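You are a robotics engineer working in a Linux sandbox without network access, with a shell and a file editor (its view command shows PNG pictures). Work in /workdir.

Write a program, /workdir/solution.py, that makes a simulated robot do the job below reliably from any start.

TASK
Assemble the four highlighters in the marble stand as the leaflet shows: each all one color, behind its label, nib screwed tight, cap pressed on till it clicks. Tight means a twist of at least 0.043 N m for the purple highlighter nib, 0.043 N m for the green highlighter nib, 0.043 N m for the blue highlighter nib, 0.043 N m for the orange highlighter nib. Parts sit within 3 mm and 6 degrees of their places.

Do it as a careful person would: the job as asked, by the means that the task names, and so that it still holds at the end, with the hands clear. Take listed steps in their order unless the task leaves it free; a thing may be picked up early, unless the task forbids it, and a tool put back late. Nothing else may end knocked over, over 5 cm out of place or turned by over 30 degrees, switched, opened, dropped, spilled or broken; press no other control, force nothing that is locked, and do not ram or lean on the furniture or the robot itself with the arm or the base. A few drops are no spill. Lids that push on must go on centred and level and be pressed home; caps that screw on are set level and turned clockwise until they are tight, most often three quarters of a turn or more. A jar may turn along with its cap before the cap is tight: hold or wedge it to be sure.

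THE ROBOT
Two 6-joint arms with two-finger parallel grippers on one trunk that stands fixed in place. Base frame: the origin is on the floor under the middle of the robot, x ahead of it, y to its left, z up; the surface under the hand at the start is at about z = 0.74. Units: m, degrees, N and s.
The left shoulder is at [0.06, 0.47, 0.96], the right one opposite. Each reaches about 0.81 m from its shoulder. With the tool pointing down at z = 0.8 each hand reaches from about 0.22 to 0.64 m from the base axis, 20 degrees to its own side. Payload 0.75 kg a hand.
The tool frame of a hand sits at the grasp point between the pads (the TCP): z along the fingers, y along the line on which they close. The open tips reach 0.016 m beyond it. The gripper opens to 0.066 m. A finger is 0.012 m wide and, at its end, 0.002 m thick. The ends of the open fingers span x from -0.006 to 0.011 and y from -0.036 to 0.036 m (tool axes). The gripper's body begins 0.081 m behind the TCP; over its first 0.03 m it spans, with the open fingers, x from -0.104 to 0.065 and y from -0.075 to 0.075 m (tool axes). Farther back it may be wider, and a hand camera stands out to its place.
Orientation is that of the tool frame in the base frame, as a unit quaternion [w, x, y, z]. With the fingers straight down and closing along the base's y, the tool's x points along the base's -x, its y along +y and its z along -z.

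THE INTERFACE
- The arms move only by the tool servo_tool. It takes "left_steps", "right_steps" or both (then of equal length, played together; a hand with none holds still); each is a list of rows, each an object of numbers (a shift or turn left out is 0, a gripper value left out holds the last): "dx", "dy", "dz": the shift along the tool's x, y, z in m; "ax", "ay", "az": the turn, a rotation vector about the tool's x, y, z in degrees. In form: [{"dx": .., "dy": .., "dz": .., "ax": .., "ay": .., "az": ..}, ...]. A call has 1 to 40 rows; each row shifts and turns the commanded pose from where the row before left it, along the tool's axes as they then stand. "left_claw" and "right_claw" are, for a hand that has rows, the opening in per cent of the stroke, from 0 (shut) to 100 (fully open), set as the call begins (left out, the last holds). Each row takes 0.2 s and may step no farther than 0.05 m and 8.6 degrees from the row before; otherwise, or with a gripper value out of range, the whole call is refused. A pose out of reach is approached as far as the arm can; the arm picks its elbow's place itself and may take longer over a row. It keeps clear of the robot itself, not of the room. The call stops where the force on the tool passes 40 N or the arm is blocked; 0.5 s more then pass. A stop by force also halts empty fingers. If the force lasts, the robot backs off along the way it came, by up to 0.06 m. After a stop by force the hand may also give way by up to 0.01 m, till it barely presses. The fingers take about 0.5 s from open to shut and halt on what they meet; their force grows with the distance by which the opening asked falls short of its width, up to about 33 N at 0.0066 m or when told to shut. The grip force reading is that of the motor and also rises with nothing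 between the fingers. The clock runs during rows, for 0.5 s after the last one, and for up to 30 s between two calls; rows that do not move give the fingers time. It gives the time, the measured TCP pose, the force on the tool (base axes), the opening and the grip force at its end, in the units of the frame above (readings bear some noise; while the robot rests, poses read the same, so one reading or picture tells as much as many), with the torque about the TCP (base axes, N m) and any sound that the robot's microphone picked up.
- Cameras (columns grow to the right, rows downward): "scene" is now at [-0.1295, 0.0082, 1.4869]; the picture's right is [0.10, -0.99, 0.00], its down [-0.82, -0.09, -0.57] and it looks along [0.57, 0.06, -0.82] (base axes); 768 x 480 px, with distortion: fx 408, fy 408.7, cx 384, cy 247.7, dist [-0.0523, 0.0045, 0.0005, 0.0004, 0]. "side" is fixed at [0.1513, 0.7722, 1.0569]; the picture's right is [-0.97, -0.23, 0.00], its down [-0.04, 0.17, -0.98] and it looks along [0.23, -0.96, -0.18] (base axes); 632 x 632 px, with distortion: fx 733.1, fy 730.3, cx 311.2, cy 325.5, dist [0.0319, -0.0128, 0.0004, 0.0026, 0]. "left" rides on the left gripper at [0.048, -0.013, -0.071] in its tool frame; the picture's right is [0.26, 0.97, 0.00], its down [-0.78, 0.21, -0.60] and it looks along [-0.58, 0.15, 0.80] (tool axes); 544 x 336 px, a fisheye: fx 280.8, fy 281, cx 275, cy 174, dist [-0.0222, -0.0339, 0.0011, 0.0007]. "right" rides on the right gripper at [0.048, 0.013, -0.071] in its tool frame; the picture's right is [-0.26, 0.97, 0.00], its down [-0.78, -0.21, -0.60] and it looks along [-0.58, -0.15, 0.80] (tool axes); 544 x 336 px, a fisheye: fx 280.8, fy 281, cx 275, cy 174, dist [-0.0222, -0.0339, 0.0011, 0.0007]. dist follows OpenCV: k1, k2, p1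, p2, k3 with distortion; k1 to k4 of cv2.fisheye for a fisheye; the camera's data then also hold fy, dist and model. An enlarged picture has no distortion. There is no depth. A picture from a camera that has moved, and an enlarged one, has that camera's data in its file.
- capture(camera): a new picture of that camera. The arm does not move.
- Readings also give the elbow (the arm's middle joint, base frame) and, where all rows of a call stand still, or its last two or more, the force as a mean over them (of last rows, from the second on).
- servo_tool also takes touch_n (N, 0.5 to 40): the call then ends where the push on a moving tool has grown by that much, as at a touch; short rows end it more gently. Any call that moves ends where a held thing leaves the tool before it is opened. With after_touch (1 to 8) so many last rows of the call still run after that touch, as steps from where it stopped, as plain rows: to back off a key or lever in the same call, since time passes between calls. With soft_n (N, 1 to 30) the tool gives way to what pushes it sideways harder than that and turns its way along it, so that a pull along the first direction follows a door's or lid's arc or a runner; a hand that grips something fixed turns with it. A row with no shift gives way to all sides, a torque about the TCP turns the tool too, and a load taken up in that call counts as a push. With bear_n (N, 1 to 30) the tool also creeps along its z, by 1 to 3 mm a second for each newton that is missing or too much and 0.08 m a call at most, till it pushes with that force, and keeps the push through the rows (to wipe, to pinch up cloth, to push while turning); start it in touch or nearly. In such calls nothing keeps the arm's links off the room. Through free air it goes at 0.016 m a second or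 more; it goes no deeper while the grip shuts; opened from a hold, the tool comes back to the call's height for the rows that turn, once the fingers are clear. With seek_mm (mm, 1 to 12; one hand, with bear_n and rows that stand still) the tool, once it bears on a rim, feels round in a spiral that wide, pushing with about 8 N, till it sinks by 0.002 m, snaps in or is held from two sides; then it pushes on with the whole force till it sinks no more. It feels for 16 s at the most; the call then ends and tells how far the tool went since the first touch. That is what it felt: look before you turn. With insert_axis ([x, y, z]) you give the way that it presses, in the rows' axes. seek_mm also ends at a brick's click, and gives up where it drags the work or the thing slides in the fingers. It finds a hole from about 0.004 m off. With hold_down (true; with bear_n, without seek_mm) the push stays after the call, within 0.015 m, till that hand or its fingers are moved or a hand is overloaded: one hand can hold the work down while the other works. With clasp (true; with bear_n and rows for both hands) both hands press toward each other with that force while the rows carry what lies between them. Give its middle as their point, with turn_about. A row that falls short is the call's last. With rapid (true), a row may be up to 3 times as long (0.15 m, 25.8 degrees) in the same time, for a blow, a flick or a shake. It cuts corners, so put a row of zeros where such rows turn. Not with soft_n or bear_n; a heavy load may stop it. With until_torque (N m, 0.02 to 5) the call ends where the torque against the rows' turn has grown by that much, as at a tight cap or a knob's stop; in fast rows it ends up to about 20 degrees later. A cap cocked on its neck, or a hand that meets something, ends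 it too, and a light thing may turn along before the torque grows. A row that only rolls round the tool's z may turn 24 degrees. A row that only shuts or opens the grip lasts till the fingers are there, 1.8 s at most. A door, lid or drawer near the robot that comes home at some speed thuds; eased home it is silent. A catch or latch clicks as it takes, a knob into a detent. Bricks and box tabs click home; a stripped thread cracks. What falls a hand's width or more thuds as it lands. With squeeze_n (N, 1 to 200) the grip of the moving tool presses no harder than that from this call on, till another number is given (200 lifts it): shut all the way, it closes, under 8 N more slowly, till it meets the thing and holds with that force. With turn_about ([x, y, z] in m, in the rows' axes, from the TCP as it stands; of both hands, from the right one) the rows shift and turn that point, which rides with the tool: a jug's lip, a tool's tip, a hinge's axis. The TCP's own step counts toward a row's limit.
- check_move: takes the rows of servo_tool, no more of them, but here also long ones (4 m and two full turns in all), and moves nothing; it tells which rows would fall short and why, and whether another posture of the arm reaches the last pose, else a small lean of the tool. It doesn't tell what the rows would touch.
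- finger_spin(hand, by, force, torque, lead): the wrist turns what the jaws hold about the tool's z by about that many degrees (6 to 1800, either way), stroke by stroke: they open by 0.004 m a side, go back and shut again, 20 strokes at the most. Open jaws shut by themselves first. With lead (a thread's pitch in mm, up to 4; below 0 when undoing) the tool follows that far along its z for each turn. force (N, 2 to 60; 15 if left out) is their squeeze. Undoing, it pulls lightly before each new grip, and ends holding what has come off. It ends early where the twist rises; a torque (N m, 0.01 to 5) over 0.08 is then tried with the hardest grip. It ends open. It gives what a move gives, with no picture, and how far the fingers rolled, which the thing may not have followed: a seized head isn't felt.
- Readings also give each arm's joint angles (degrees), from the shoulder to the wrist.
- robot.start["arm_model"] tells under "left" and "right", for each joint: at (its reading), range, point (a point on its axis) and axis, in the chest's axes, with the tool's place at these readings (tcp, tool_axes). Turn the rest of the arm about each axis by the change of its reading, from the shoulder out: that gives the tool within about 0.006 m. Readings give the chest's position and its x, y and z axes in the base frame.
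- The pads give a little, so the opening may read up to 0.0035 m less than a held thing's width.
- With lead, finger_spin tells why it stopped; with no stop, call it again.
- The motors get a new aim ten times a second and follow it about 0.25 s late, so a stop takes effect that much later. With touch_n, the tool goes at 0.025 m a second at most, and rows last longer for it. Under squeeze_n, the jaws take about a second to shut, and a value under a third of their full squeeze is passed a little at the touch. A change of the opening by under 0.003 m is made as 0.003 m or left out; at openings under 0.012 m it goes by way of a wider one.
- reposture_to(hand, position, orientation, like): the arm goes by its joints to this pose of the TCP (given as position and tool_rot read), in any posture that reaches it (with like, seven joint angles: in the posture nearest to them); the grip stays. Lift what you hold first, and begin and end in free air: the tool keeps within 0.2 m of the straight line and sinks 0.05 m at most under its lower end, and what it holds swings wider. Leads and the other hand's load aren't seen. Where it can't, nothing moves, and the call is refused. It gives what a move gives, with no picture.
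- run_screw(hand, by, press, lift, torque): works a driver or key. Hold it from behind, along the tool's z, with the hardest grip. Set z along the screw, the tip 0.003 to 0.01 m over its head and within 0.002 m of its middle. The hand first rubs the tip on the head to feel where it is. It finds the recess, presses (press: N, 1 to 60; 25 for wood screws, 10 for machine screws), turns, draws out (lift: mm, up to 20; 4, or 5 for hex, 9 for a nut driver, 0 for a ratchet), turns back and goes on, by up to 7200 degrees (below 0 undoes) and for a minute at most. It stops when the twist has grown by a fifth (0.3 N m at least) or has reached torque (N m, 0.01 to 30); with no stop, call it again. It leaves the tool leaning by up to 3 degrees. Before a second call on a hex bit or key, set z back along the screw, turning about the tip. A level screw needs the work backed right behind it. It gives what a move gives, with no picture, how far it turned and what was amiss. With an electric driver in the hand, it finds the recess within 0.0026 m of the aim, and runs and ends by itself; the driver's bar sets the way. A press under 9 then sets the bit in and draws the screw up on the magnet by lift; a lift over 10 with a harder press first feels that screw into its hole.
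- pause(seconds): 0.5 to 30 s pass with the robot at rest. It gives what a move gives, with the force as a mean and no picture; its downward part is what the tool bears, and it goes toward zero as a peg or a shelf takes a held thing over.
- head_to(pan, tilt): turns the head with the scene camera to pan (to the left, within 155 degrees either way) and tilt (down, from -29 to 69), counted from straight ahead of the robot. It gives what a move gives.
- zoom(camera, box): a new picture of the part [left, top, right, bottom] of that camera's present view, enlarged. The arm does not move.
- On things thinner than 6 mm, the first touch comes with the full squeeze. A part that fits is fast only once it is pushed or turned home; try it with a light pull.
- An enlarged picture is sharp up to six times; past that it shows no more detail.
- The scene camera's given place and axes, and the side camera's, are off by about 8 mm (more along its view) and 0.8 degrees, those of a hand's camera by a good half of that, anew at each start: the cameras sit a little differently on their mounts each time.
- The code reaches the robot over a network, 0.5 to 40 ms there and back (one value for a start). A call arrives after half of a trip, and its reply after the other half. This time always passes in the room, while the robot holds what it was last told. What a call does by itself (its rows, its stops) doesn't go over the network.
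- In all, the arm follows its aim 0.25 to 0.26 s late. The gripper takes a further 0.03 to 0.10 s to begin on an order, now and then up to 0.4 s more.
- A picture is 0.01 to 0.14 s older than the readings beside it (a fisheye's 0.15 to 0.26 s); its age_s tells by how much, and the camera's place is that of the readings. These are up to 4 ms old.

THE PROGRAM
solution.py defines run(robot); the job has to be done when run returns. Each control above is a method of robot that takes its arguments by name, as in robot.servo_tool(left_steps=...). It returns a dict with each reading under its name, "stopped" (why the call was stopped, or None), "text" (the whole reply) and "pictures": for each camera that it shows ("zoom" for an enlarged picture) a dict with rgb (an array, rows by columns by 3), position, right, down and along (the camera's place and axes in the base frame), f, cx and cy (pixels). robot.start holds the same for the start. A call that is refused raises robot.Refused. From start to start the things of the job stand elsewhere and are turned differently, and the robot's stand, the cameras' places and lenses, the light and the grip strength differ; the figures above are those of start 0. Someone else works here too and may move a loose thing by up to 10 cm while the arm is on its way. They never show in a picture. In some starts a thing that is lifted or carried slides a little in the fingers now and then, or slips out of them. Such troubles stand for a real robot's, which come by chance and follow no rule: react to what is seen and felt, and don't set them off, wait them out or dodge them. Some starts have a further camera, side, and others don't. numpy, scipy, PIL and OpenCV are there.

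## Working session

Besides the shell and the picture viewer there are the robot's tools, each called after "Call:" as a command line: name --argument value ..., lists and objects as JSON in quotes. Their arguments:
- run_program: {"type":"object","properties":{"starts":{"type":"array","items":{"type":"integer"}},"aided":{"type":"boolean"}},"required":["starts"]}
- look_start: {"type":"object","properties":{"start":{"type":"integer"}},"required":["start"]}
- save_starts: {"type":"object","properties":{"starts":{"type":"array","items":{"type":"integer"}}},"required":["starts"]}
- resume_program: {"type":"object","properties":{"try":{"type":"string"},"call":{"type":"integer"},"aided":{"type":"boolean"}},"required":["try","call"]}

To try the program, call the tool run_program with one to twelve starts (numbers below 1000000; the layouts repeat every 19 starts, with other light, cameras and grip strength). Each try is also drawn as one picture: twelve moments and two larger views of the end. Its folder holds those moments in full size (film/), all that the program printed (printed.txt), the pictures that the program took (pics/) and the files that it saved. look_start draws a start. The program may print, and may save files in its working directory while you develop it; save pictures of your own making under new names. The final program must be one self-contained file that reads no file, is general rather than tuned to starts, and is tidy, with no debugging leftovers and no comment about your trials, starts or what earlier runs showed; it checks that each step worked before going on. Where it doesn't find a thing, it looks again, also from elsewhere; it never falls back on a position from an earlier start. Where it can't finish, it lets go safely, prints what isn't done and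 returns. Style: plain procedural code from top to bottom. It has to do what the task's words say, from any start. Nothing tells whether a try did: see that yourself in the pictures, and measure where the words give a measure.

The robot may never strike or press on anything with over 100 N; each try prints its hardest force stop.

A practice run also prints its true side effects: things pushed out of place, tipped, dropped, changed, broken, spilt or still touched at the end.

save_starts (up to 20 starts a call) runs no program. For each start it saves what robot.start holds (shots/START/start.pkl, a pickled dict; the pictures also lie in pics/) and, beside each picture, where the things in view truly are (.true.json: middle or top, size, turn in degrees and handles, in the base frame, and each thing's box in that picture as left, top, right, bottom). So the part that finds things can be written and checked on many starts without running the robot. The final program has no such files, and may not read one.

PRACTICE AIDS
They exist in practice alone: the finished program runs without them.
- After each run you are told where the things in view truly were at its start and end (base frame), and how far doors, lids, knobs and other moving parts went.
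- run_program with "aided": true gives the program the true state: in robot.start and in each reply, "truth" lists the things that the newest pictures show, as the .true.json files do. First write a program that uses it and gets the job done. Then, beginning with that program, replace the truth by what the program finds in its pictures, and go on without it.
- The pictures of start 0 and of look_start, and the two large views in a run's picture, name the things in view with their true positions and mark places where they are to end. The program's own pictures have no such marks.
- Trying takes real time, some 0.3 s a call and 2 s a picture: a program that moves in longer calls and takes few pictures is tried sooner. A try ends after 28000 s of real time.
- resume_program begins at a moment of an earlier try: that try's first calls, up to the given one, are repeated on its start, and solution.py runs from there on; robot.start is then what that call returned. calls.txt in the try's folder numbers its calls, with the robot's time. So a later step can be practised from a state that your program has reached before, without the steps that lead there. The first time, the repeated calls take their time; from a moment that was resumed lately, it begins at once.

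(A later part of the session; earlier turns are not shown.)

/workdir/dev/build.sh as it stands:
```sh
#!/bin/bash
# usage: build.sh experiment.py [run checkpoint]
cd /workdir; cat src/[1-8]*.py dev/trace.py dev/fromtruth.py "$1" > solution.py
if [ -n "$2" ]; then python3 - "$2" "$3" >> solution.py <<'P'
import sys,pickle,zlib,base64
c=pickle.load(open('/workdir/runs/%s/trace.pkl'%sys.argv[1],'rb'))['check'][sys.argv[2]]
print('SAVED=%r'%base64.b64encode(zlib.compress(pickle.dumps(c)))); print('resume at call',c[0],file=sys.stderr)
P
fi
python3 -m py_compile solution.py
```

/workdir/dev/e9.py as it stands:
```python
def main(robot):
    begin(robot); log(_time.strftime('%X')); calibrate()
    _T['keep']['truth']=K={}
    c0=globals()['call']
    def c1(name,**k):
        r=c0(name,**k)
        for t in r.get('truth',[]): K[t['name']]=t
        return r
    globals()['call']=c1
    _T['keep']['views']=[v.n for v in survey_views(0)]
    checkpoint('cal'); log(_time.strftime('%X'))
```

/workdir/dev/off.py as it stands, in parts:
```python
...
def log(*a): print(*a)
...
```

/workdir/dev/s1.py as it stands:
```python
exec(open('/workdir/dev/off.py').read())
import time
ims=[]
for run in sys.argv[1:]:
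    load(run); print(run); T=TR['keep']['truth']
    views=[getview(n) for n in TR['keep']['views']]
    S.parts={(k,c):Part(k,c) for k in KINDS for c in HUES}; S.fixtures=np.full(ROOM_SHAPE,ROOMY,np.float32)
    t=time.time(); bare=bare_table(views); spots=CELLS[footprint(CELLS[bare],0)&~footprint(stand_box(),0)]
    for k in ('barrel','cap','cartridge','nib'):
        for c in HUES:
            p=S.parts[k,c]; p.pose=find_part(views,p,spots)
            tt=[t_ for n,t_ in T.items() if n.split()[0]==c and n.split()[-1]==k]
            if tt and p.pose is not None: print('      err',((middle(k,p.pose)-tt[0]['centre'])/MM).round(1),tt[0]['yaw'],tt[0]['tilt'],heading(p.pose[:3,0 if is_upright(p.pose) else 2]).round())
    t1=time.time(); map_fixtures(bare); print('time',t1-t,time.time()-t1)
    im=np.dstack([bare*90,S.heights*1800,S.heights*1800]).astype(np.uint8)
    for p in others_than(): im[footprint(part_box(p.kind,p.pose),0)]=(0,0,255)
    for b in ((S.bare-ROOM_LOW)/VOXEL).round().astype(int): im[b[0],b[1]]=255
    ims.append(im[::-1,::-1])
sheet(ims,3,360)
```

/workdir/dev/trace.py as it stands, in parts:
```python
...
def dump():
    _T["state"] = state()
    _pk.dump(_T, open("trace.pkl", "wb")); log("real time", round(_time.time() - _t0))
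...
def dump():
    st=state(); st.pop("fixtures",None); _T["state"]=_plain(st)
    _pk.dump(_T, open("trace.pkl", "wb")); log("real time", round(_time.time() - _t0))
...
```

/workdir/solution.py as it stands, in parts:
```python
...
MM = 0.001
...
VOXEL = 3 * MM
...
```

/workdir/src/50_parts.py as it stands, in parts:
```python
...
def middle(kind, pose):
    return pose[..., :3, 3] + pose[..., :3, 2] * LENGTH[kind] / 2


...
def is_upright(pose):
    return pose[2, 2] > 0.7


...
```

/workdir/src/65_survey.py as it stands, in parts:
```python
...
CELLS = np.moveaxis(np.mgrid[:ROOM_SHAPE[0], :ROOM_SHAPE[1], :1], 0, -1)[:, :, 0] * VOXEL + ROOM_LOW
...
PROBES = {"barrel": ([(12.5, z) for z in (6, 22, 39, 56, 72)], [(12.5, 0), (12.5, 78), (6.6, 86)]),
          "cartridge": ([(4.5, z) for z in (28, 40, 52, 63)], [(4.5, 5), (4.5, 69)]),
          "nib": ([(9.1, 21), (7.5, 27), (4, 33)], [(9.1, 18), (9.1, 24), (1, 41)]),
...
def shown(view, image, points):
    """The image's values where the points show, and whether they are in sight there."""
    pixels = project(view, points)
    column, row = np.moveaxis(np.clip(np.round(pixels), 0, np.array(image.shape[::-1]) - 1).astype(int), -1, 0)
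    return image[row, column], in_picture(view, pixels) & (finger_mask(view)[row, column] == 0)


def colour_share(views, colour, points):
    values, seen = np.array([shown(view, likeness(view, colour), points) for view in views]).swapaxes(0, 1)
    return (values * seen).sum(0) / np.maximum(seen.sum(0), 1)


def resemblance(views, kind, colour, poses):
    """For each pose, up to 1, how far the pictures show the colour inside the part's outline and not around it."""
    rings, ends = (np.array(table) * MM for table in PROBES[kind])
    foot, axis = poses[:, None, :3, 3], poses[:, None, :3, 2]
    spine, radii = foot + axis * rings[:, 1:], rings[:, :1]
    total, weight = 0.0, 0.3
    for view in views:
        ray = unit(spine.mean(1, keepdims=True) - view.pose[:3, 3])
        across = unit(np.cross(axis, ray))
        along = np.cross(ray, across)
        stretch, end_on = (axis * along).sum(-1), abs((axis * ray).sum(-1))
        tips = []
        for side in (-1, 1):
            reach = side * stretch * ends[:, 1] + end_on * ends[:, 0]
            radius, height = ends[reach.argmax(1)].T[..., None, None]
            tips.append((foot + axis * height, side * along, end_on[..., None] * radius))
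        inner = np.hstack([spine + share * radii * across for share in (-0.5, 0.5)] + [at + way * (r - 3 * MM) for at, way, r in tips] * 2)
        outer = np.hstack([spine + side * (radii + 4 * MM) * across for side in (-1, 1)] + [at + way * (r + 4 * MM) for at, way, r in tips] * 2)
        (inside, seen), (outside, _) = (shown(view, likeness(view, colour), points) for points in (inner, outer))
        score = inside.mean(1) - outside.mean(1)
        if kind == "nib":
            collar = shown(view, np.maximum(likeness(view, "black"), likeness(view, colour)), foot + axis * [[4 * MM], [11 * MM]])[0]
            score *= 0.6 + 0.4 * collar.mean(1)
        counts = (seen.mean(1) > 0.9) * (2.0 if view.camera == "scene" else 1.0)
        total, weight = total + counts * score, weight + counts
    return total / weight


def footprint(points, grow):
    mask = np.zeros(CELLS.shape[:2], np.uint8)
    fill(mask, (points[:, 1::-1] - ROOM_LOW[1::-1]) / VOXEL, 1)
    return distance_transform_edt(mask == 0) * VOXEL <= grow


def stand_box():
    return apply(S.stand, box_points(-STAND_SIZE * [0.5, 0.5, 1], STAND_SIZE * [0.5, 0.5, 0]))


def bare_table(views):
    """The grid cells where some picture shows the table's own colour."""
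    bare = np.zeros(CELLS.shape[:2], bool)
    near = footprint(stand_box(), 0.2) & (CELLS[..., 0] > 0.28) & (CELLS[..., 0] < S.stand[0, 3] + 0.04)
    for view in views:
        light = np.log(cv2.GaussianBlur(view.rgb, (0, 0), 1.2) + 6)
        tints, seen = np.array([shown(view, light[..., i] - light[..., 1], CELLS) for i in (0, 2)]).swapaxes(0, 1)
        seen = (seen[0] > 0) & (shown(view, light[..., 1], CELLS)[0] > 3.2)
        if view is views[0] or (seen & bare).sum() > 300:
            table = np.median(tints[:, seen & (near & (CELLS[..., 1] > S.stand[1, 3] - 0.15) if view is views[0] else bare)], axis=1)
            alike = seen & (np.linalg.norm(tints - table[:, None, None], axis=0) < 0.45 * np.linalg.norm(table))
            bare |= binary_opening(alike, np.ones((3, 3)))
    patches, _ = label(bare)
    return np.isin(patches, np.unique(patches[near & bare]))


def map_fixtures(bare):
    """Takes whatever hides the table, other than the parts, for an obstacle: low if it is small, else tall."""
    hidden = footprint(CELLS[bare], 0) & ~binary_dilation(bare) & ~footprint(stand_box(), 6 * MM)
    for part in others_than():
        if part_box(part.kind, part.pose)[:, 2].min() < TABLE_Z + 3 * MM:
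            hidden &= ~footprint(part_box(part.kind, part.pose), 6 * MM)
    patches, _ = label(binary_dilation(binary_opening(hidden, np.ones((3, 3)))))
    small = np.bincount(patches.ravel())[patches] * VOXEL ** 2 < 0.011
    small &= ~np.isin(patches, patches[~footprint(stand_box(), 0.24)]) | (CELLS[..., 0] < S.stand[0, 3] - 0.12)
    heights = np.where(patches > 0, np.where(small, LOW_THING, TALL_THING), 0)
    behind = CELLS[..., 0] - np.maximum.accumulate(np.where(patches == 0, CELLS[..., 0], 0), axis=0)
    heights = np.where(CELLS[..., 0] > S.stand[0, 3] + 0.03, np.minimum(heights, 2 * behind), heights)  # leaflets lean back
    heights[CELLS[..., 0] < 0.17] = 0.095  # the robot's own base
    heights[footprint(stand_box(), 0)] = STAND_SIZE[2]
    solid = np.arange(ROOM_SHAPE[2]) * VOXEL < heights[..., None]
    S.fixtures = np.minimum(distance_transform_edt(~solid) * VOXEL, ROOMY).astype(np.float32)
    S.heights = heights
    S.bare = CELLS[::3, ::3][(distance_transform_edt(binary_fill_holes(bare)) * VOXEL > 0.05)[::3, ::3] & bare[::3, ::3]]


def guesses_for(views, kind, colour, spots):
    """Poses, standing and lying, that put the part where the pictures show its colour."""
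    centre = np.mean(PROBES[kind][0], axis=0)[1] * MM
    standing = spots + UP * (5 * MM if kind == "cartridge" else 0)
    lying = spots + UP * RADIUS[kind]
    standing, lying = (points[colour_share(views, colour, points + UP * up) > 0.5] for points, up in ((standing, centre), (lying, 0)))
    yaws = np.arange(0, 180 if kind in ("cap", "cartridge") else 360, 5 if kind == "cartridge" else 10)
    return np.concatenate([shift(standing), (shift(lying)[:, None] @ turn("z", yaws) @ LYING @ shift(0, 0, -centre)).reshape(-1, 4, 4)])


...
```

View /workdir/view/a.png

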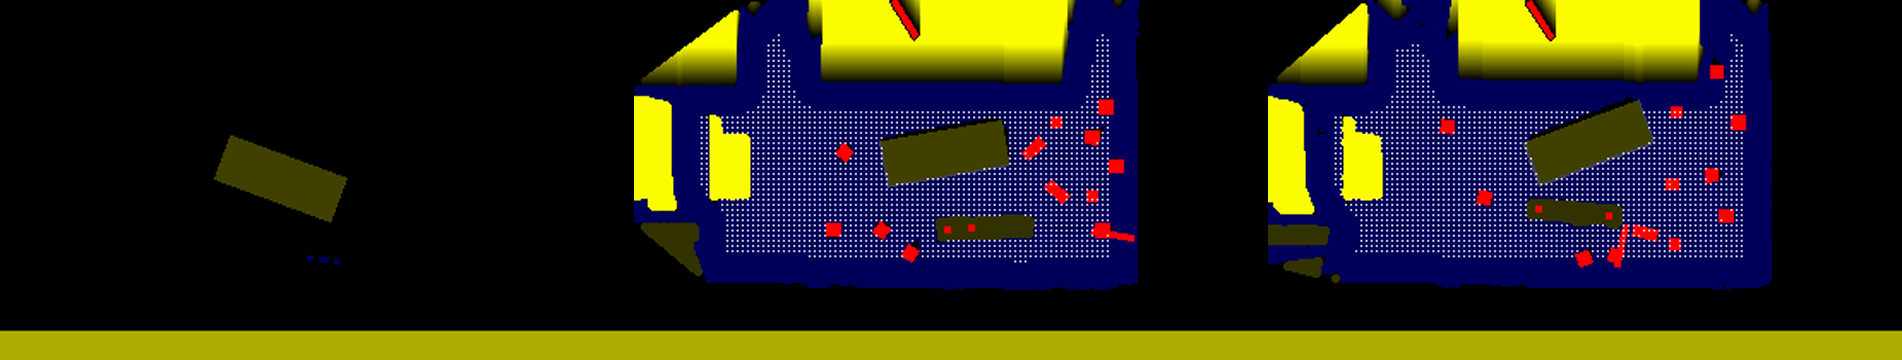

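```bash
cd /workdir; python3 - <<'E'
s=open('src/65_survey.py').read()
a=s.index("def bare_table"); b=s.index("def map_fixtures")
s=s[:a]+'''def bare_table(views):
    """The grid cells where some picture shows the colour that the table has round the stand."""
    around = footprint(stand_box(), 0.08) & ~footprint(stand_box(), 0.02)
    bare = np.zeros_like(around)
    for view in views:
        light = np.log(cv2.GaussianBlur(view.rgb, (0, 0), 1.2) + 6)
        (red, seen), (green, _), (blue, _) = (shown(view, light[..., i], CELLS) for i in range(3))
        tints, seen = np.dstack([red - green, blue - green]), seen & (green > 3.2)
        known = seen & (around if view.camera == "scene" else bare)
        if known.sum() > 300:
            samples = tints[known][::known.sum() // 300]
            table = samples[(np.linalg.norm(samples[:, None] - samples, axis=2) < 0.05).sum(1).argmax()]
            bare |= binary_opening(seen & (np.linalg.norm(tints - table, axis=2) < 0.45 * np.linalg.norm(table)), np.ones((3, 3)))
    patches, _ = label(bare)
    return np.isin(patches, np.unique(patches[around & bare]))


'''+s[b:]
s=s.replace("([(4.5, z) for z in (28, 40, 52, 63)], [(4.5, 5), (4.5, 69)])","([(4.5, z) for z in (30, 40, 50, 59)], [(2, 24), (2, 66)])")
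s=s.replace('''np.arange(0, 180 if kind in ("cap", "cartridge") else 360, 5''','''np.arange(0, 180 if kind == "cap" else 360, 6''')
s=s.replace("return (values * seen).sum(0) / np.maximum(seen.sum(0), 1)","return (values * seen).sum(0) / np.maximum(seen.sum(0), 2)")
s=s.replace("total, weight = 0.0, 0.3","total, weight = 0.0, 0.5")
open('src/65_survey.py','w').write(s)
s=open('dev/s1.py').read()
s=s.replace("spots=CELLS[footprint(CELLS[bare],0)&~footprint(stand_box(),0)]","spots=CELLS[footprint(CELLS[bare],0)&(distance_transform_edt(~bare)*VOXEL<.024)]")
s=s.replace("ims=[]","ims=[]; L=[]\ndef log(*a): L.append(a)").replace("print(run); ","")
a=s.index("            if tt and p.pose"); b=s.index("    t1=")
s=s[:a]+"""            l=L.pop() if L else (0,)*8
            if p.pose is None: print(run,'MISSING',c,k,l[3:]); continue
            e=(middle(k,p.pose)-tt[0]['centre'])/MM if tt else np.zeros(3); E.append(e); R.append('%s%s %.2f/%.2f'%(c[0],k[:3],l[4],l[5]))
            if np.linalg.norm(e)>5.5 or (tt and (tt[0]['tilt']>45)==is_upright(p.pose)): print(run,'ERR',c,k,e.round(1),l[3:])
            if k=='cap' and not is_upright(p.pose): CAPS.append((run,c,p.pose,tt and tt[0]['yaw']))
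"""+s[b:]
s=s.replace("    t=time.time();","    E=[];R=[];t=time.time();").replace("print('time',t1-t,time.time()-t1)","print(run,'%.0fs'%(t1-t),np.median(E,0).round(1),np.abs(E-np.median(E,0)).max(0).round(1),' '.join(r for r in R if float(r.split()[1][:4])<.62 or float(r[-4:])<.4))").replace("ims=[];","CAPS=[];ims=[];")
s+="pickle.dump(CAPS,open('/workdir/view/caps.pkl','wb'))\n"
open('dev/s1.py','w').write(s)
E
python3 dev/s1.py 023_start20 023_start21 023_start22 | cut -c1-250; dev/build.sh dev/e9.py
```

```text
023_start20 8s [-0.1 -1.1 -0.4] [1.6 1.1 0.5] 
023_start21 11s [ 1.1 -2.1 -0.6] [1.7 2.1 0.6] pcar 0.56/0.54 gcar 0.43/0.51 bcar 0.58/0.51
023_start22 11s [ 0.4 -1.8  0.5] [2.2 1.8 0.6] 
```

Call:
run_program --starts '[23,24,25,26,27,28,29,30,31,32,35,37]' --aided true

```text
start 23: the program ran to its end; ended at 96 s after 61 calls; force stops 0; side effects: none; picture: runs/024_start23/film.png
truly, at the start (base frame, m): marble desk stand middle [0.573, 0.071, 0.758], turned -82.0 degrees; purple highlighter barrel middle [0.325, 0.104, 0.783], turned 75.0 degrees; purple ink cartridge middle [0.478, 0.061, 0.782], turned -89.0 degrees; green highlighter barrel middle [0.399, 0.166, 0.783], turned 131.0 degrees; green ink cartridge middle [0.48, -0.023, 0.782], turned -89.0 degrees; blue highlighter barrel middle [0.547, 0.271, 0.783], turned 85.0 degrees; blue ink cartridge middle [0.477, 0.103, 0.782], turned -89.0 degrees; orange highlighter barrel middle [0.448, 0.342, 0.783], turned -2.0 degrees; orange ink cartridge middle [0.479, 0.019, 0.782], turned -89.0 degrees; purple highlighter nib middle [0.478, -0.084, 0.761], turned -125.0 degrees; purple barrel cap middle [0.611, -0.231, 0.751], turned -30.0 degrees; green highlighter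 nib middle [0.608, -0.096, 0.749], turned -161.0 degrees; green barrel cap middle [0.42, -0.231, 0.764], turned -72.0 degrees; blue highlighter nib middle [0.409, -0.08, 0.761], turned -113.0 degrees; blue barrel cap middle [0.46, -0.181, 0.764], turned -90.0 degrees; orange highlighter nib middle [0.529, -0.096, 0.749], turned 90.0 degrees
truly, at the end (base frame, m): marble desk stand middle [0.573, 0.071, 0.758], turned -82.0 degrees; purple highlighter barrel middle [0.325, 0.104, 0.783], turned 75.0 degrees; purple ink cartridge middle [0.478, 0.061, 0.782], turned -89.0 degrees; green highlighter barrel middle [0.399, 0.166, 0.783], turned 131.0 degrees; green ink cartridge middle [0.48, -0.023, 0.782], turned -89.0 degrees; blue highlighter barrel middle [0.547, 0.271, 0.783], turned 85.0 degrees; blue ink cartridge middle [0.477, 0.103, 0.782], turned -89.0 degrees; orange highlighter barrel middle [0.448, 0.342, 0.783], turned -2.0 degrees; orange ink cartridge middle [0.479, 0.019, 0.782], turned -89.0 degrees; purple highlighter nib middle [0.478, -0.084, 0.761], turned -125.0 degrees; purple barrel cap middle [0.611, -0.231, 0.751], turned -30.0 degrees; green highlighter nib middle [0.608, -0.096, 0.749], turned -161.0 degrees; green barrel cap middle [0.42, -0.231, 0.764], turned -72.0 degrees; blue highlighter nib middle [0.409, -0.08, 0.761], turned -113.0 degrees; blue barrel cap middle [0.46, -0.181, 0.764], turned -90.0 degrees; orange highlighter nib middle [0.529, -0.096, 0.749], turned 90.0 degrees

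start 24: the program ran to its end; ended at 99 s after 61 calls; force stops 0; side effects: none; picture: runs/024_start24/film.png
truly, at the start (base frame, m): marble desk stand middle [0.505, 0.023, 0.758], turned -80.0 degrees; purple highlighter barrel middle [0.365, 0.011, 0.783], turned -127.0 degrees; purple ink cartridge middle [0.345, 0.153, 0.782], turned -99.0 degrees; green highlighter barrel middle [0.28, 0.019, 0.783], turned -79.0 degrees; green ink cartridge middle [0.332, 0.07, 0.782], turned -99.0 degrees; blue highlighter barrel middle [0.428, 0.359, 0.783], turned -31.0 degrees; blue ink cartridge middle [0.351, 0.195, 0.782], turned -99.0 degrees; orange highlighter barrel middle [0.471, 0.315, 0.783], turned 98.0 degrees; orange ink cartridge middle [0.338, 0.112, 0.782], turned -99.0 degrees; purple highlighter nib middle [0.422, -0.14, 0.749], turned -79.0 degrees; purple barrel cap middle [0.489, -0.235, 0.764], turned -80.0 degrees; green highlighter nib middle [0.549, -0.129, 0.761], turned -100.0 degrees; green barrel cap middle [0.36, -0.178, 0.751], turned 116.0 degrees; blue highlighter nib middle [0.49, -0.185, 0.749], turned -158.0 degrees; blue barrel cap middle [0.423, -0.231, 0.764], turned -89.0 degrees; orange highlighter nib middle [0.305, -0.114, 0.761], turned -117.0 degrees
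truly, at the end (base frame, m): marble desk stand middle [0.505, 0.023, 0.758], turned -80.0 degrees; purple highlighter barrel middle [0.365, 0.011, 0.783], turned -127.0 degrees; purple ink cartridge middle [0.345, 0.153, 0.782], turned -99.0 degrees; green highlighter barrel middle [0.28, 0.019, 0.783], turned -79.0 degrees; green ink cartridge middle [0.332, 0.07, 0.782], turned -99.0 degrees; blue highlighter barrel middle [0.428, 0.359, 0.783], turned -31.0 degrees; blue ink cartridge middle [0.351, 0.195, 0.782], turned -99.0 degrees; orange highlighter barrel middle [0.471, 0.315, 0.783], turned 98.0 degrees; orange ink cartridge middle [0.338, 0.112, 0.782], turned -99.0 degrees; purple highlighter nib middle [0.422, -0.14, 0.749], turned -79.0 degrees; purple barrel cap middle [0.489, -0.235, 0.764], turned -80.0 degrees; green highlighter nib middle [0.549, -0.129, 0.761], turned -100.0 degrees; green barrel cap middle [0.36, -0.178, 0.751], turned 116.0 degrees; blue highlighter nib middle [0.49, -0.185, 0.749], turned -158.0 degrees; blue barrel cap middle [0.423, -0.231, 0.764], turned -89.0 degrees; orange highlighter nib middle [0.305, -0.114, 0.761], turned -117.0 degrees

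start 25: the program ran to its end; ended at 97 s after 61 calls; force stops 0; side effects: none; picture: runs/024_start25/film.png
truly, at the start (base frame, m): marble desk stand middle [0.549, 0.154, 0.758], turned 105.0 degrees; purple highlighter barrel middle [0.375, 0.272, 0.783], turned 101.0 degrees; purple ink cartridge middle [0.401, 0.163, 0.782], turned -91.0 degrees; green highlighter barrel middle [0.373, 0.337, 0.783], turned 97.0 degrees; green ink cartridge middle [0.399, 0.079, 0.782], turned -91.0 degrees; blue highlighter barrel middle [0.597, 0.346, 0.783], turned 166.0 degrees; blue ink cartridge middle [0.402, 0.205, 0.782], turned -91.0 degrees; orange highlighter barrel middle [0.338, 0.203, 0.783], turned -109.0 degrees; orange ink cartridge middle [0.4, 0.121, 0.782], turned -91.0 degrees; purple highlighter nib middle [0.416, -0.038, 0.761], turned -124.0 degrees; purple barrel cap middle [0.617, -0.132, 0.764], turned -118.0 degrees; green highlighter nib middle [0.595, -0.039, 0.761], turned -113.0 degrees; green barrel cap middle [0.52, -0.014, 0.764], turned -115.0 degrees; blue highlighter nib middle [0.595, 0.008, 0.761], turned -72.0 degrees; blue barrel cap middle [0.435, -0.173, 0.764], turned -104.0 degrees; orange highlighter nib middle [0.364, -0.001, 0.749], turned -63.0 degrees
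truly, at the end (base frame, m): marble desk stand middle [0.549, 0.154, 0.758], turned 105.0 degrees; purple highlighter barrel middle [0.375, 0.272, 0.783], turned 101.0 degrees; purple ink cartridge middle [0.401, 0.163, 0.782], turned -91.0 degrees; green highlighter barrel middle [0.373, 0.337, 0.783], turned 97.0 degrees; green ink cartridge middle [0.399, 0.079, 0.782], turned -91.0 degrees; blue highlighter barrel middle [0.597, 0.346, 0.783], turned 166.0 degrees; blue ink cartridge middle [0.402, 0.205, 0.782], turned -91.0 degrees; orange highlighter barrel middle [0.338, 0.203, 0.783], turned -109.0 degrees; orange ink cartridge middle [0.4, 0.121, 0.782], turned -91.0 degrees; purple highlighter nib middle [0.416, -0.038, 0.761], turned -124.0 degrees; purple barrel cap middle [0.617, -0.132, 0.764], turned -118.0 degrees; green highlighter nib middle [0.595, -0.039, 0.761], turned -113.0 degrees; green barrel cap middle [0.52, -0.014, 0.764], turned -115.0 degrees; blue highlighter nib middle [0.595, 0.008, 0.761], turned -72.0 degrees; blue barrel cap middle [0.435, -0.173, 0.764], turned -104.0 degrees; orange highlighter nib middle [0.364, -0.001, 0.749], turned -63.0 degrees

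start 26: the program ran to its end; ended at 99 s after 61 calls; force stops 0; side effects: none; picture: runs/024_start26/film.png
truly, at the start (base frame, m): marble desk stand middle [0.493, 0.135, 0.758], turned 78.0 degrees; purple highlighter barrel middle [0.459, 0.365, 0.783], turned -84.0 degrees; purple ink cartridge middle [0.37, 0.119, 0.782], turned -83.0 degrees; green highlighter barrel middle [0.39, 0.287, 0.783], turned -65.0 degrees; green ink cartridge middle [0.381, 0.035, 0.782], turned -83.0 degrees; blue highlighter barrel middle [0.392, 0.221, 0.783], turned -166.0 degrees; blue ink cartridge middle [0.365, 0.16, 0.782], turned -83.0 degrees; orange highlighter barrel middle [0.295, 0.224, 0.783], turned 69.0 degrees; orange ink cartridge middle [0.375, 0.077, 0.782], turned -83.0 degrees; purple highlighter nib middle [0.448, -0.024, 0.761], turned -61.0 degrees; purple barrel cap middle [0.581, -0.173, 0.764], turned -88.0 degrees; green highlighter nib middle [0.408, -0.07, 0.749], turned -80.0 degrees; green barrel cap middle [0.339, -0.135, 0.751], turned -4.0 degrees; blue highlighter nib middle [0.517, -0.021, 0.749], turned -177.0 degrees; blue barrel cap middle [0.509, -0.179, 0.751], turned 10.0 degrees; orange highlighter nib middle [0.416, -0.119, 0.761], turned -81.0 degrees
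truly, at the end (base frame, m): marble desk stand middle [0.493, 0.135, 0.758], turned 78.0 degrees; purple highlighter barrel middle [0.459, 0.365, 0.783], turned -84.0 degrees; purple ink cartridge middle [0.37, 0.119, 0.782], turned -83.0 degrees; green highlighter barrel middle [0.39, 0.287, 0.783], turned -65.0 degrees; green ink cartridge middle [0.381, 0.035, 0.782], turned -83.0 degrees; blue highlighter barrel middle [0.392, 0.221, 0.783], turned -166.0 degrees; blue ink cartridge middle [0.365, 0.16, 0.782], turned -83.0 degrees; orange highlighter barrel middle [0.295, 0.224, 0.783], turned 69.0 degrees; orange ink cartridge middle [0.375, 0.077, 0.782], turned -83.0 degrees; purple highlighter nib middle [0.448, -0.024, 0.761], turned -61.0 degrees; purple barrel cap middle [0.581, -0.173, 0.764], turned -88.0 degrees; green highlighter nib middle [0.408, -0.07, 0.749], turned -80.0 degrees; green barrel cap middle [0.339, -0.135, 0.751], turned -4.0 degrees; blue highlighter nib middle [0.517, -0.021, 0.749], turned -177.0 degrees; blue barrel cap middle [0.509, -0.179, 0.751], turned 10.0 degrees; orange highlighter nib middle [0.416, -0.119, 0.761], turned -81.0 degrees

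start 27: the program ran to its end; ended at 104 s after 61 calls; force stops 0; side effects: none; picture: runs/024_start27/film.png
truly, at the start (base frame, m): marble desk stand middle [0.495, 0.014, 0.758], turned -92.0 degrees; purple highlighter barrel middle [0.387, -0.008, 0.783], turned -173.0 degrees; purple ink cartridge middle [0.397, 0.143, 0.782], turned -95.0 degrees; green highlighter barrel middle [0.472, 0.26, 0.783], turned 67.0 degrees; green ink cartridge middle [0.39, 0.059, 0.782], turned -95.0 degrees; blue highlighter barrel middle [0.521, 0.216, 0.783], turned 142.0 degrees; blue ink cartridge middle [0.4, 0.185, 0.782], turned -95.0 degrees; orange highlighter barrel middle [0.305, 0.053, 0.783], turned 153.0 degrees; orange ink cartridge middle [0.393, 0.101, 0.782], turned -95.0 degrees; purple highlighter nib middle [0.31, -0.027, 0.761], turned -116.0 degrees; purple barrel cap middle [0.537, -0.196, 0.751], turned -26.0 degrees; green highlighter nib middle [0.395, -0.081, 0.761], turned -70.0 degrees; green barrel cap middle [0.298, -0.087, 0.764], turned -59.0 degrees; blue highlighter nib middle [0.459, -0.126, 0.761], turned -121.0 degrees; blue barrel cap middle [0.423, -0.168, 0.764], turned -101.0 degrees; orange highlighter nib middle [0.378, -0.136, 0.761], turned -76.0 degrees
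truly, at the end (base frame, m): marble desk stand middle [0.495, 0.014, 0.758], turned -92.0 degrees; purple highlighter barrel middle [0.387, -0.008, 0.783], turned -173.0 degrees; purple ink cartridge middle [0.397, 0.143, 0.782], turned -95.0 degrees; green highlighter barrel middle [0.472, 0.26, 0.783], turned 67.0 degrees; green ink cartridge middle [0.39, 0.059, 0.782], turned -95.0 degrees; blue highlighter barrel middle [0.521, 0.216, 0.783], turned 142.0 degrees; blue ink cartridge middle [0.4, 0.185, 0.782], turned -95.0 degrees; orange highlighter barrel middle [0.305, 0.053, 0.783], turned 153.0 degrees; orange ink cartridge middle [0.393, 0.101, 0.782], turned -95.0 degrees; purple highlighter nib middle [0.31, -0.027, 0.761], turned -116.0 degrees; purple barrel cap middle [0.537, -0.196, 0.751], turned -26.0 degrees; green highlighter nib middle [0.395, -0.081, 0.761], turned -70.0 degrees; green barrel cap middle [0.298, -0.087, 0.764], turned -59.0 degrees; blue highlighter nib middle [0.459, -0.126, 0.761], turned -121.0 degrees; blue barrel cap middle [0.423, -0.168, 0.764], turned -101.0 degrees; orange highlighter nib middle [0.378, -0.136, 0.761], turned -76.0 degrees

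start 28: the program ran to its end; ended at 96 s after 61 calls; force stops 0; side effects: none; picture: runs/024_start28/film.png
truly, at the start (base frame, m): marble desk stand middle [0.487, 0.07, 0.758], turned -89.0 degrees; purple highlighter barrel middle [0.519, 0.301, 0.783], turned -69.0 degrees; purple ink cartridge middle [0.362, 0.063, 0.782], turned -90.0 degrees; green highlighter barrel middle [0.33, 0.197, 0.783], turned -57.0 degrees; green ink cartridge middle [0.362, -0.021, 0.782], turned -90.0 degrees; blue highlighter barrel middle [0.414, -0.006, 0.783], turned 135.0 degrees; blue ink cartridge middle [0.362, 0.105, 0.782], turned -90.0 degrees; orange highlighter barrel middle [0.292, 0.011, 0.783], turned 84.0 degrees; orange ink cartridge middle [0.362, 0.021, 0.782], turned -90.0 degrees; purple highlighter nib middle [0.425, -0.107, 0.749], turned -154.0 degrees; purple barrel cap middle [0.526, -0.174, 0.764], turned -69.0 degrees; green highlighter nib middle [0.535, -0.128, 0.761], turned -90.0 degrees; green barrel cap middle [0.355, -0.213, 0.751], turned 118.0 degrees; blue highlighter nib middle [0.486, -0.108, 0.749], turned -149.0 degrees; blue barrel cap middle [0.433, -0.201, 0.764], turned -99.0 degrees; orange highlighter nib middle [0.349, -0.123, 0.749], turned 163.0 degrees
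truly, at the end (base frame, m): marble desk stand middle [0.487, 0.07, 0.758], turned -89.0 degrees; purple highlighter barrel middle [0.519, 0.301, 0.783], turned -69.0 degrees; purple ink cartridge middle [0.362, 0.063, 0.782], turned -90.0 degrees; green highlighter barrel middle [0.33, 0.197, 0.783], turned -57.0 degrees; green ink cartridge middle [0.362, -0.021, 0.782], turned -90.0 degrees; blue highlighter barrel middle [0.414, -0.006, 0.783], turned 135.0 degrees; blue ink cartridge middle [0.362, 0.105, 0.782], turned -90.0 degrees; orange highlighter barrel middle [0.292, 0.011, 0.783], turned 84.0 degrees; orange ink cartridge middle [0.362, 0.021, 0.782], turned -90.0 degrees; purple highlighter nib middle [0.425, -0.107, 0.749], turned -154.0 degrees; purple barrel cap middle [0.526, -0.174, 0.764], turned -69.0 degrees; green highlighter nib middle [0.535, -0.128, 0.761], turned -90.0 degrees; green barrel cap middle [0.355, -0.213, 0.751], turned 118.0 degrees; blue highlighter nib middle [0.486, -0.108, 0.749], turned -149.0 degrees; blue barrel cap middle [0.433, -0.201, 0.764], turned -99.0 degrees; orange highlighter nib middle [0.349, -0.123, 0.749], turned 163.0 degrees

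start 29: the program ran to its end; ended at 97 s after 61 calls; force stops 0; side effects: none; picture: runs/024_start29/film.png
truly, at the start (base frame, m): marble desk stand middle [0.508, 0.105, 0.758], turned -102.0 degrees; purple highlighter barrel middle [0.358, 0.298, 0.783], turned 98.0 degrees; purple ink cartridge middle [0.378, 0.172, 0.782], turned -104.0 degrees; green highlighter barrel middle [0.427, 0.35, 0.783], turned 155.0 degrees; green ink cartridge middle [0.357, 0.09, 0.782], turned -104.0 degrees; blue highlighter barrel middle [0.555, 0.259, 0.783], turned -81.0 degrees; blue ink cartridge middle [0.388, 0.213, 0.782], turned -104.0 degrees; orange highlighter barrel middle [0.299, 0.003, 0.783], turned 76.0 degrees; orange ink cartridge middle [0.367, 0.131, 0.782], turned -104.0 degrees; purple highlighter nib middle [0.409, -0.056, 0.761], turned -101.0 degrees; purple barrel cap middle [0.563, -0.16, 0.764], turned -90.0 degrees; green highlighter nib middle [0.381, 0.02, 0.749], turned 170.0 degrees; green barrel cap middle [0.319, -0.138, 0.751], turned 91.0 degrees; blue highlighter nib middle [0.548, -0.108, 0.749], turned -76.0 degrees; blue barrel cap middle [0.472, -0.19, 0.751], turned 165.0 degrees; orange highlighter nib middle [0.472, -0.059, 0.761], turned -119.0 degrees
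truly, at the end (base frame, m): marble desk stand middle [0.508, 0.105, 0.758], turned -102.0 degrees; purple highlighter barrel middle [0.358, 0.298, 0.783], turned 98.0 degrees; purple ink cartridge middle [0.378, 0.172, 0.782], turned -104.0 degrees; green highlighter barrel middle [0.427, 0.35, 0.783], turned 155.0 degrees; green ink cartridge middle [0.357, 0.09, 0.782], turned -104.0 degrees; blue highlighter barrel middle [0.555, 0.259, 0.783], turned -81.0 degrees; blue ink cartridge middle [0.388, 0.213, 0.782], turned -104.0 degrees; orange highlighter barrel middle [0.299, 0.003, 0.783], turned 76.0 degrees; orange ink cartridge middle [0.367, 0.131, 0.782], turned -104.0 degrees; purple highlighter nib middle [0.409, -0.056, 0.761], turned -101.0 degrees; purple barrel cap middle [0.563, -0.16, 0.764], turned -90.0 degrees; green highlighter nib middle [0.381, 0.02, 0.749], turned 170.0 degrees; green barrel cap middle [0.319, -0.138, 0.751], turned 91.0 degrees; blue highlighter nib middle [0.548, -0.108, 0.749], turned -76.0 degrees; blue barrel cap middle [0.472, -0.19, 0.751], turned 165.0 degrees; orange highlighter nib middle [0.472, -0.059, 0.761], turned -119.0 degrees

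start 30: the program ran to its end; ended at 93 s after 61 calls; force stops 0; side effects: none; picture: runs/024_start30/film.png
truly, at the start (base frame, m): marble desk stand middle [0.513, -0.032, 0.758], turned -93.0 degrees; purple highlighter barrel middle [0.432, -0.062, 0.783], turned -139.0 degrees; purple ink cartridge middle [0.346, -0.029, 0.782], turned -93.0 degrees; green highlighter barrel middle [0.505, 0.184, 0.783], turned 16.0 degrees; green ink cartridge middle [0.341, -0.113, 0.782], turned -93.0 degrees; blue highlighter barrel middle [0.358, 0.166, 0.783], turned -97.0 degrees; blue ink cartridge middle [0.349, 0.013, 0.782], turned -93.0 degrees; orange highlighter barrel middle [0.279, -0.016, 0.783], turned -54.0 degrees; orange ink cartridge middle [0.344, -0.071, 0.782], turned -93.0 degrees; purple highlighter nib middle [0.498, -0.186, 0.761], turned -124.0 degrees; purple barrel cap middle [0.537, -0.323, 0.764], turned -98.0 degrees; green highlighter nib middle [0.523, -0.27, 0.761], turned -82.0 degrees; green barrel cap middle [0.414, -0.168, 0.751], turned -30.0 degrees; blue highlighter nib middle [0.553, -0.233, 0.761], turned -97.0 degrees; blue barrel cap middle [0.327, -0.29, 0.764], turned -102.0 degrees; orange highlighter nib middle [0.483, -0.241, 0.761], turned -107.0 degrees
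truly, at the end (base frame, m): marble desk stand middle [0.513, -0.032, 0.758], turned -93.0 degrees; purple highlighter barrel middle [0.432, -0.062, 0.783], turned -139.0 degrees; purple ink cartridge middle [0.346, -0.029, 0.782], turned -93.0 degrees; green highlighter barrel middle [0.505, 0.184, 0.783], turned 16.0 degrees; green ink cartridge middle [0.341, -0.113, 0.782], turned -93.0 degrees; blue highlighter barrel middle [0.358, 0.166, 0.783], turned -97.0 degrees; blue ink cartridge middle [0.349, 0.013, 0.782], turned -93.0 degrees; orange highlighter barrel middle [0.279, -0.016, 0.783], turned -54.0 degrees; orange ink cartridge middle [0.344, -0.071, 0.782], turned -93.0 degrees; purple highlighter nib middle [0.498, -0.186, 0.761], turned -124.0 degrees; purple barrel cap middle [0.537, -0.323, 0.764], turned -98.0 degrees; green highlighter nib middle [0.523, -0.27, 0.761], turned -82.0 degrees; green barrel cap middle [0.414, -0.168, 0.751], turned -30.0 degrees; blue highlighter nib middle [0.553, -0.233, 0.761], turned -97.0 degrees; blue barrel cap middle [0.327, -0.29, 0.764], turned -102.0 degrees; orange highlighter nib middle [0.483, -0.241, 0.761], turned -107.0 degrees

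start 31: the program ran to its end; ended at 107 s after 61 calls; force stops 0; side effects: none; picture: runs/024_start31/film.png
truly, at the start (base frame, m): marble desk stand middle [0.492, 0.008, 0.758], turned -62.0 degrees; purple highlighter barrel middle [0.282, 0.062, 0.783], turned 0.0 degrees; purple ink cartridge middle [0.356, 0.055, 0.782], turned -89.0 degrees; green highlighter barrel middle [0.471, 0.173, 0.783], turned 62.0 degrees; green ink cartridge middle [0.356, -0.029, 0.782], turned -89.0 degrees; blue highlighter barrel middle [0.279, -0.017, 0.783], turned -41.0 degrees; blue ink cartridge middle [0.355, 0.097, 0.782], turned -89.0 degrees; orange highlighter barrel middle [0.317, -0.197, 0.783], turned 177.0 degrees; orange ink cartridge middle [0.356, 0.013, 0.782], turned -89.0 degrees; purple highlighter nib middle [0.397, -0.264, 0.761], turned -64.0 degrees; purple barrel cap middle [0.43, -0.162, 0.751], turned -49.0 degrees; green highlighter nib middle [0.506, -0.236, 0.749], turned -107.0 degrees; green barrel cap middle [0.336, -0.318, 0.751], turned 155.0 degrees; blue highlighter nib middle [0.435, -0.224, 0.749], turned -94.0 degrees; blue barrel cap middle [0.313, -0.252, 0.764], turned -79.0 degrees; orange highlighter nib middle [0.447, -0.316, 0.761], turned -57.0 degrees
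truly, at the end (base frame, m): marble desk stand middle [0.492, 0.008, 0.758], turned -62.0 degrees; purple highlighter barrel middle [0.282, 0.062, 0.783], turned 0.0 degrees; purple ink cartridge middle [0.356, 0.055, 0.782], turned -89.0 degrees; green highlighter barrel middle [0.471, 0.173, 0.783], turned 62.0 degrees; green ink cartridge middle [0.356, -0.029, 0.782], turned -89.0 degrees; blue highlighter barrel middle [0.279, -0.017, 0.783], turned -41.0 degrees; blue ink cartridge middle [0.355, 0.097, 0.782], turned -89.0 degrees; orange highlighter barrel middle [0.317, -0.197, 0.783], turned 177.0 degrees; orange ink cartridge middle [0.356, 0.013, 0.782], turned -89.0 degrees; purple highlighter nib middle [0.397, -0.264, 0.761], turned -64.0 degrees; purple barrel cap middle [0.43, -0.162, 0.751], turned -49.0 degrees; green highlighter nib middle [0.506, -0.236, 0.749], turned -107.0 degrees; green barrel cap middle [0.336, -0.318, 0.751], turned 155.0 degrees; blue highlighter nib middle [0.435, -0.224, 0.749], turned -94.0 degrees; blue barrel cap middle [0.313, -0.252, 0.764], turned -79.0 degrees; orange highlighter nib middle [0.447, -0.316, 0.761], turned -57.0 degrees

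start 32: the program ran to its end; ended at 97 s after 61 calls; force stops 0; side effects: none; picture: runs/024_start32/film.png
truly, at the start (base frame, m): marble desk stand middle [0.454, -0.027, 0.758], turned -95.0 degrees; purple highlighter barrel middle [0.431, 0.129, 0.783], turned 93.0 degrees; purple ink cartridge middle [0.326, -0.081, 0.782], turned -86.0 degrees; green highlighter barrel middle [0.358, 0.161, 0.783], turned -135.0 degrees; green ink cartridge middle [0.331, -0.165, 0.782], turned -86.0 degrees; blue highlighter barrel middle [0.301, 0.076, 0.783], turned -67.0 degrees; blue ink cartridge middle [0.323, -0.039, 0.782], turned -86.0 degrees; orange highlighter barrel middle [0.292, -0.224, 0.783], turned -167.0 degrees; orange ink cartridge middle [0.328, -0.123, 0.782], turned -86.0 degrees; purple highlighter nib middle [0.419, -0.205, 0.761], turned -90.0 degrees; purple barrel cap middle [0.518, -0.28, 0.764], turned -103.0 degrees; green highlighter nib middle [0.546, -0.133, 0.761], turned -63.0 degrees; green barrel cap middle [0.352, -0.267, 0.764], turned -63.0 degrees; blue highlighter nib middle [0.53, -0.236, 0.749], turned 10.0 degrees; blue barrel cap middle [0.43, -0.299, 0.764], turned -85.0 degrees; orange highlighter nib middle [0.359, -0.219, 0.761], turned -67.0 degrees
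truly, at the end (base frame, m): marble desk stand middle [0.454, -0.027, 0.758], turned -95.0 degrees; purple highlighter barrel middle [0.431, 0.129, 0.783], turned 93.0 degrees; purple ink cartridge middle [0.326, -0.081, 0.782], turned -86.0 degrees; green highlighter barrel middle [0.358, 0.161, 0.783], turned -135.0 degrees; green ink cartridge middle [0.331, -0.165, 0.782], turned -86.0 degrees; blue highlighter barrel middle [0.301, 0.076, 0.783], turned -67.0 degrees; blue ink cartridge middle [0.323, -0.039, 0.782], turned -86.0 degrees; orange highlighter barrel middle [0.292, -0.224, 0.783], turned -167.0 degrees; orange ink cartridge middle [0.328, -0.123, 0.782], turned -86.0 degrees; purple highlighter nib middle [0.419, -0.205, 0.761], turned -90.0 degrees; purple barrel cap middle [0.518, -0.28, 0.764], turned -103.0 degrees; green highlighter nib middle [0.546, -0.133, 0.761], turned -63.0 degrees; green barrel cap middle [0.352, -0.267, 0.764], turned -63.0 degrees; blue highlighter nib middle [0.53, -0.236, 0.749], turned 10.0 degrees; blue barrel cap middle [0.43, -0.299, 0.764], turned -85.0 degrees; orange highlighter nib middle [0.359, -0.219, 0.761], turned -67.0 degrees

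start 35: the program ran to its end; ended at 95 s after 61 calls; force stops 0; side effects: none; picture: runs/024_start35/film.png
truly, at the start (base frame, m): marble desk stand middle [0.561, 0.113, 0.758], turned -95.0 degrees; purple highlighter barrel middle [0.546, 0.317, 0.783], turned 57.0 degrees; purple ink cartridge middle [0.412, 0.108, 0.782], turned -109.0 degrees; green highlighter barrel middle [0.472, 0.209, 0.783], turned -89.0 degrees; green ink cartridge middle [0.385, 0.029, 0.782], turned -109.0 degrees; blue highlighter barrel middle [0.425, 0.238, 0.783], turned 163.0 degrees; blue ink cartridge middle [0.426, 0.148, 0.782], turned -109.0 degrees; orange highlighter barrel middle [0.348, 0.348, 0.783], turned -132.0 degrees; orange ink cartridge middle [0.399, 0.068, 0.782], turned -109.0 degrees; purple highlighter nib middle [0.475, -0.061, 0.749], turned -146.0 degrees; purple barrel cap middle [0.58, -0.133, 0.764], turned -86.0 degrees; green highlighter nib middle [0.564, -0.084, 0.761], turned -78.0 degrees; green barrel cap middle [0.358, -0.122, 0.764], turned -109.0 degrees; blue highlighter nib middle [0.522, -0.112, 0.761], turned -104.0 degrees; blue barrel cap middle [0.589, -0.175, 0.764], turned -67.0 degrees; orange highlighter nib middle [0.472, -0.127, 0.749], turned 118.0 degrees
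truly, at the end (base frame, m): marble desk stand middle [0.561, 0.113, 0.758], turned -95.0 degrees; purple highlighter barrel middle [0.546, 0.317, 0.783], turned 57.0 degrees; purple ink cartridge middle [0.412, 0.108, 0.782], turned -109.0 degrees; green highlighter barrel middle [0.495, 0.21, 0.77], turned -95.0 degrees; green ink cartridge middle [0.385, 0.029, 0.782], turned -109.0 degrees; blue highlighter barrel middle [0.425, 0.238, 0.783], turned 163.0 degrees; blue ink cartridge middle [0.426, 0.148, 0.782], turned -109.0 degrees; orange highlighter barrel middle [0.348, 0.348, 0.783], turned -132.0 degrees; orange ink cartridge middle [0.399, 0.068, 0.782], turned -109.0 degrees; purple highlighter nib middle [0.475, -0.061, 0.749], turned -146.0 degrees; purple barrel cap middle [0.58, -0.133, 0.764], turned -86.0 degrees; green highlighter nib middle [0.564, -0.084, 0.761], turned -78.0 degrees; green barrel cap middle [0.358, -0.122, 0.764], turned -109.0 degrees; blue highlighter nib middle [0.522, -0.112, 0.761], turned -104.0 degrees; blue barrel cap middle [0.589, -0.175, 0.764], turned -67.0 degrees; orange highlighter nib middle [0.472, -0.127, 0.749], turned 118.0 degrees

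start 37: the program ran to its end; ended at 97 s after 61 calls; force stops 0; side effects: none; picture: runs/024_start37/film.png
truly, at the start (base frame, m): marble desk stand middle [0.535, -0.047, 0.758], turned 68.0 degrees; purple highlighter barrel middle [0.396, 0.195, 0.783], turned 49.0 degrees; purple ink cartridge middle [0.412, -0.06, 0.782], turned -88.0 degrees; green highlighter barrel middle [0.406, 0.077, 0.783], turned -80.0 degrees; green ink cartridge middle [0.416, -0.144, 0.782], turned -88.0 degrees; blue highlighter barrel middle [0.442, 0.14, 0.783], turned 71.0 degrees; blue ink cartridge middle [0.411, -0.018, 0.782], turned -88.0 degrees; orange highlighter barrel middle [0.348, -0.119, 0.783], turned 26.0 degrees; orange ink cartridge middle [0.414, -0.102, 0.782], turned -88.0 degrees; purple highlighter nib middle [0.475, -0.25, 0.761], turned -107.0 degrees; purple barrel cap middle [0.585, -0.335, 0.764], turned -128.0 degrees; green highlighter nib middle [0.517, -0.267, 0.761], turned -110.0 degrees; green barrel cap middle [0.381, -0.29, 0.751], turned -160.0 degrees; blue highlighter nib middle [0.568, -0.228, 0.761], turned -114.0 degrees; blue barrel cap middle [0.351, -0.225, 0.764], turned -109.0 degrees; orange highlighter nib middle [0.473, -0.296, 0.761], turned -77.0 degrees
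truly, at the end (base frame, m): marble desk stand middle [0.535, -0.047, 0.758], turned 68.0 degrees; purple highlighter barrel middle [0.396, 0.195, 0.783], turned 49.0 degrees; purple ink cartridge middle [0.412, -0.06, 0.782], turned -88.0 degrees; green highlighter barrel middle [0.406, 0.077, 0.783], turned -80.0 degrees; green ink cartridge middle [0.416, -0.144, 0.782], turned -88.0 degrees; blue highlighter barrel middle [0.442, 0.14, 0.783], turned 71.0 degrees; blue ink cartridge middle [0.411, -0.018, 0.782], turned -88.0 degrees; orange highlighter barrel middle [0.348, -0.119, 0.783], turned 26.0 degrees; orange ink cartridge middle [0.414, -0.102, 0.782], turned -88.0 degrees; purple highlighter nib middle [0.475, -0.25, 0.761], turned -107.0 degrees; purple barrel cap middle [0.585, -0.335, 0.764], turned -128.0 degrees; green highlighter nib middle [0.517, -0.267, 0.761], turned -110.0 degrees; green barrel cap middle [0.381, -0.29, 0.751], turned -160.0 degrees; blue highlighter nib middle [0.568, -0.228, 0.761], turned -114.0 degrees; blue barrel cap middle [0.351, -0.225, 0.764], turned -109.0 degrees; orange highlighter nib middle [0.473, -0.296, 0.761], turned -77.0 degrees
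```

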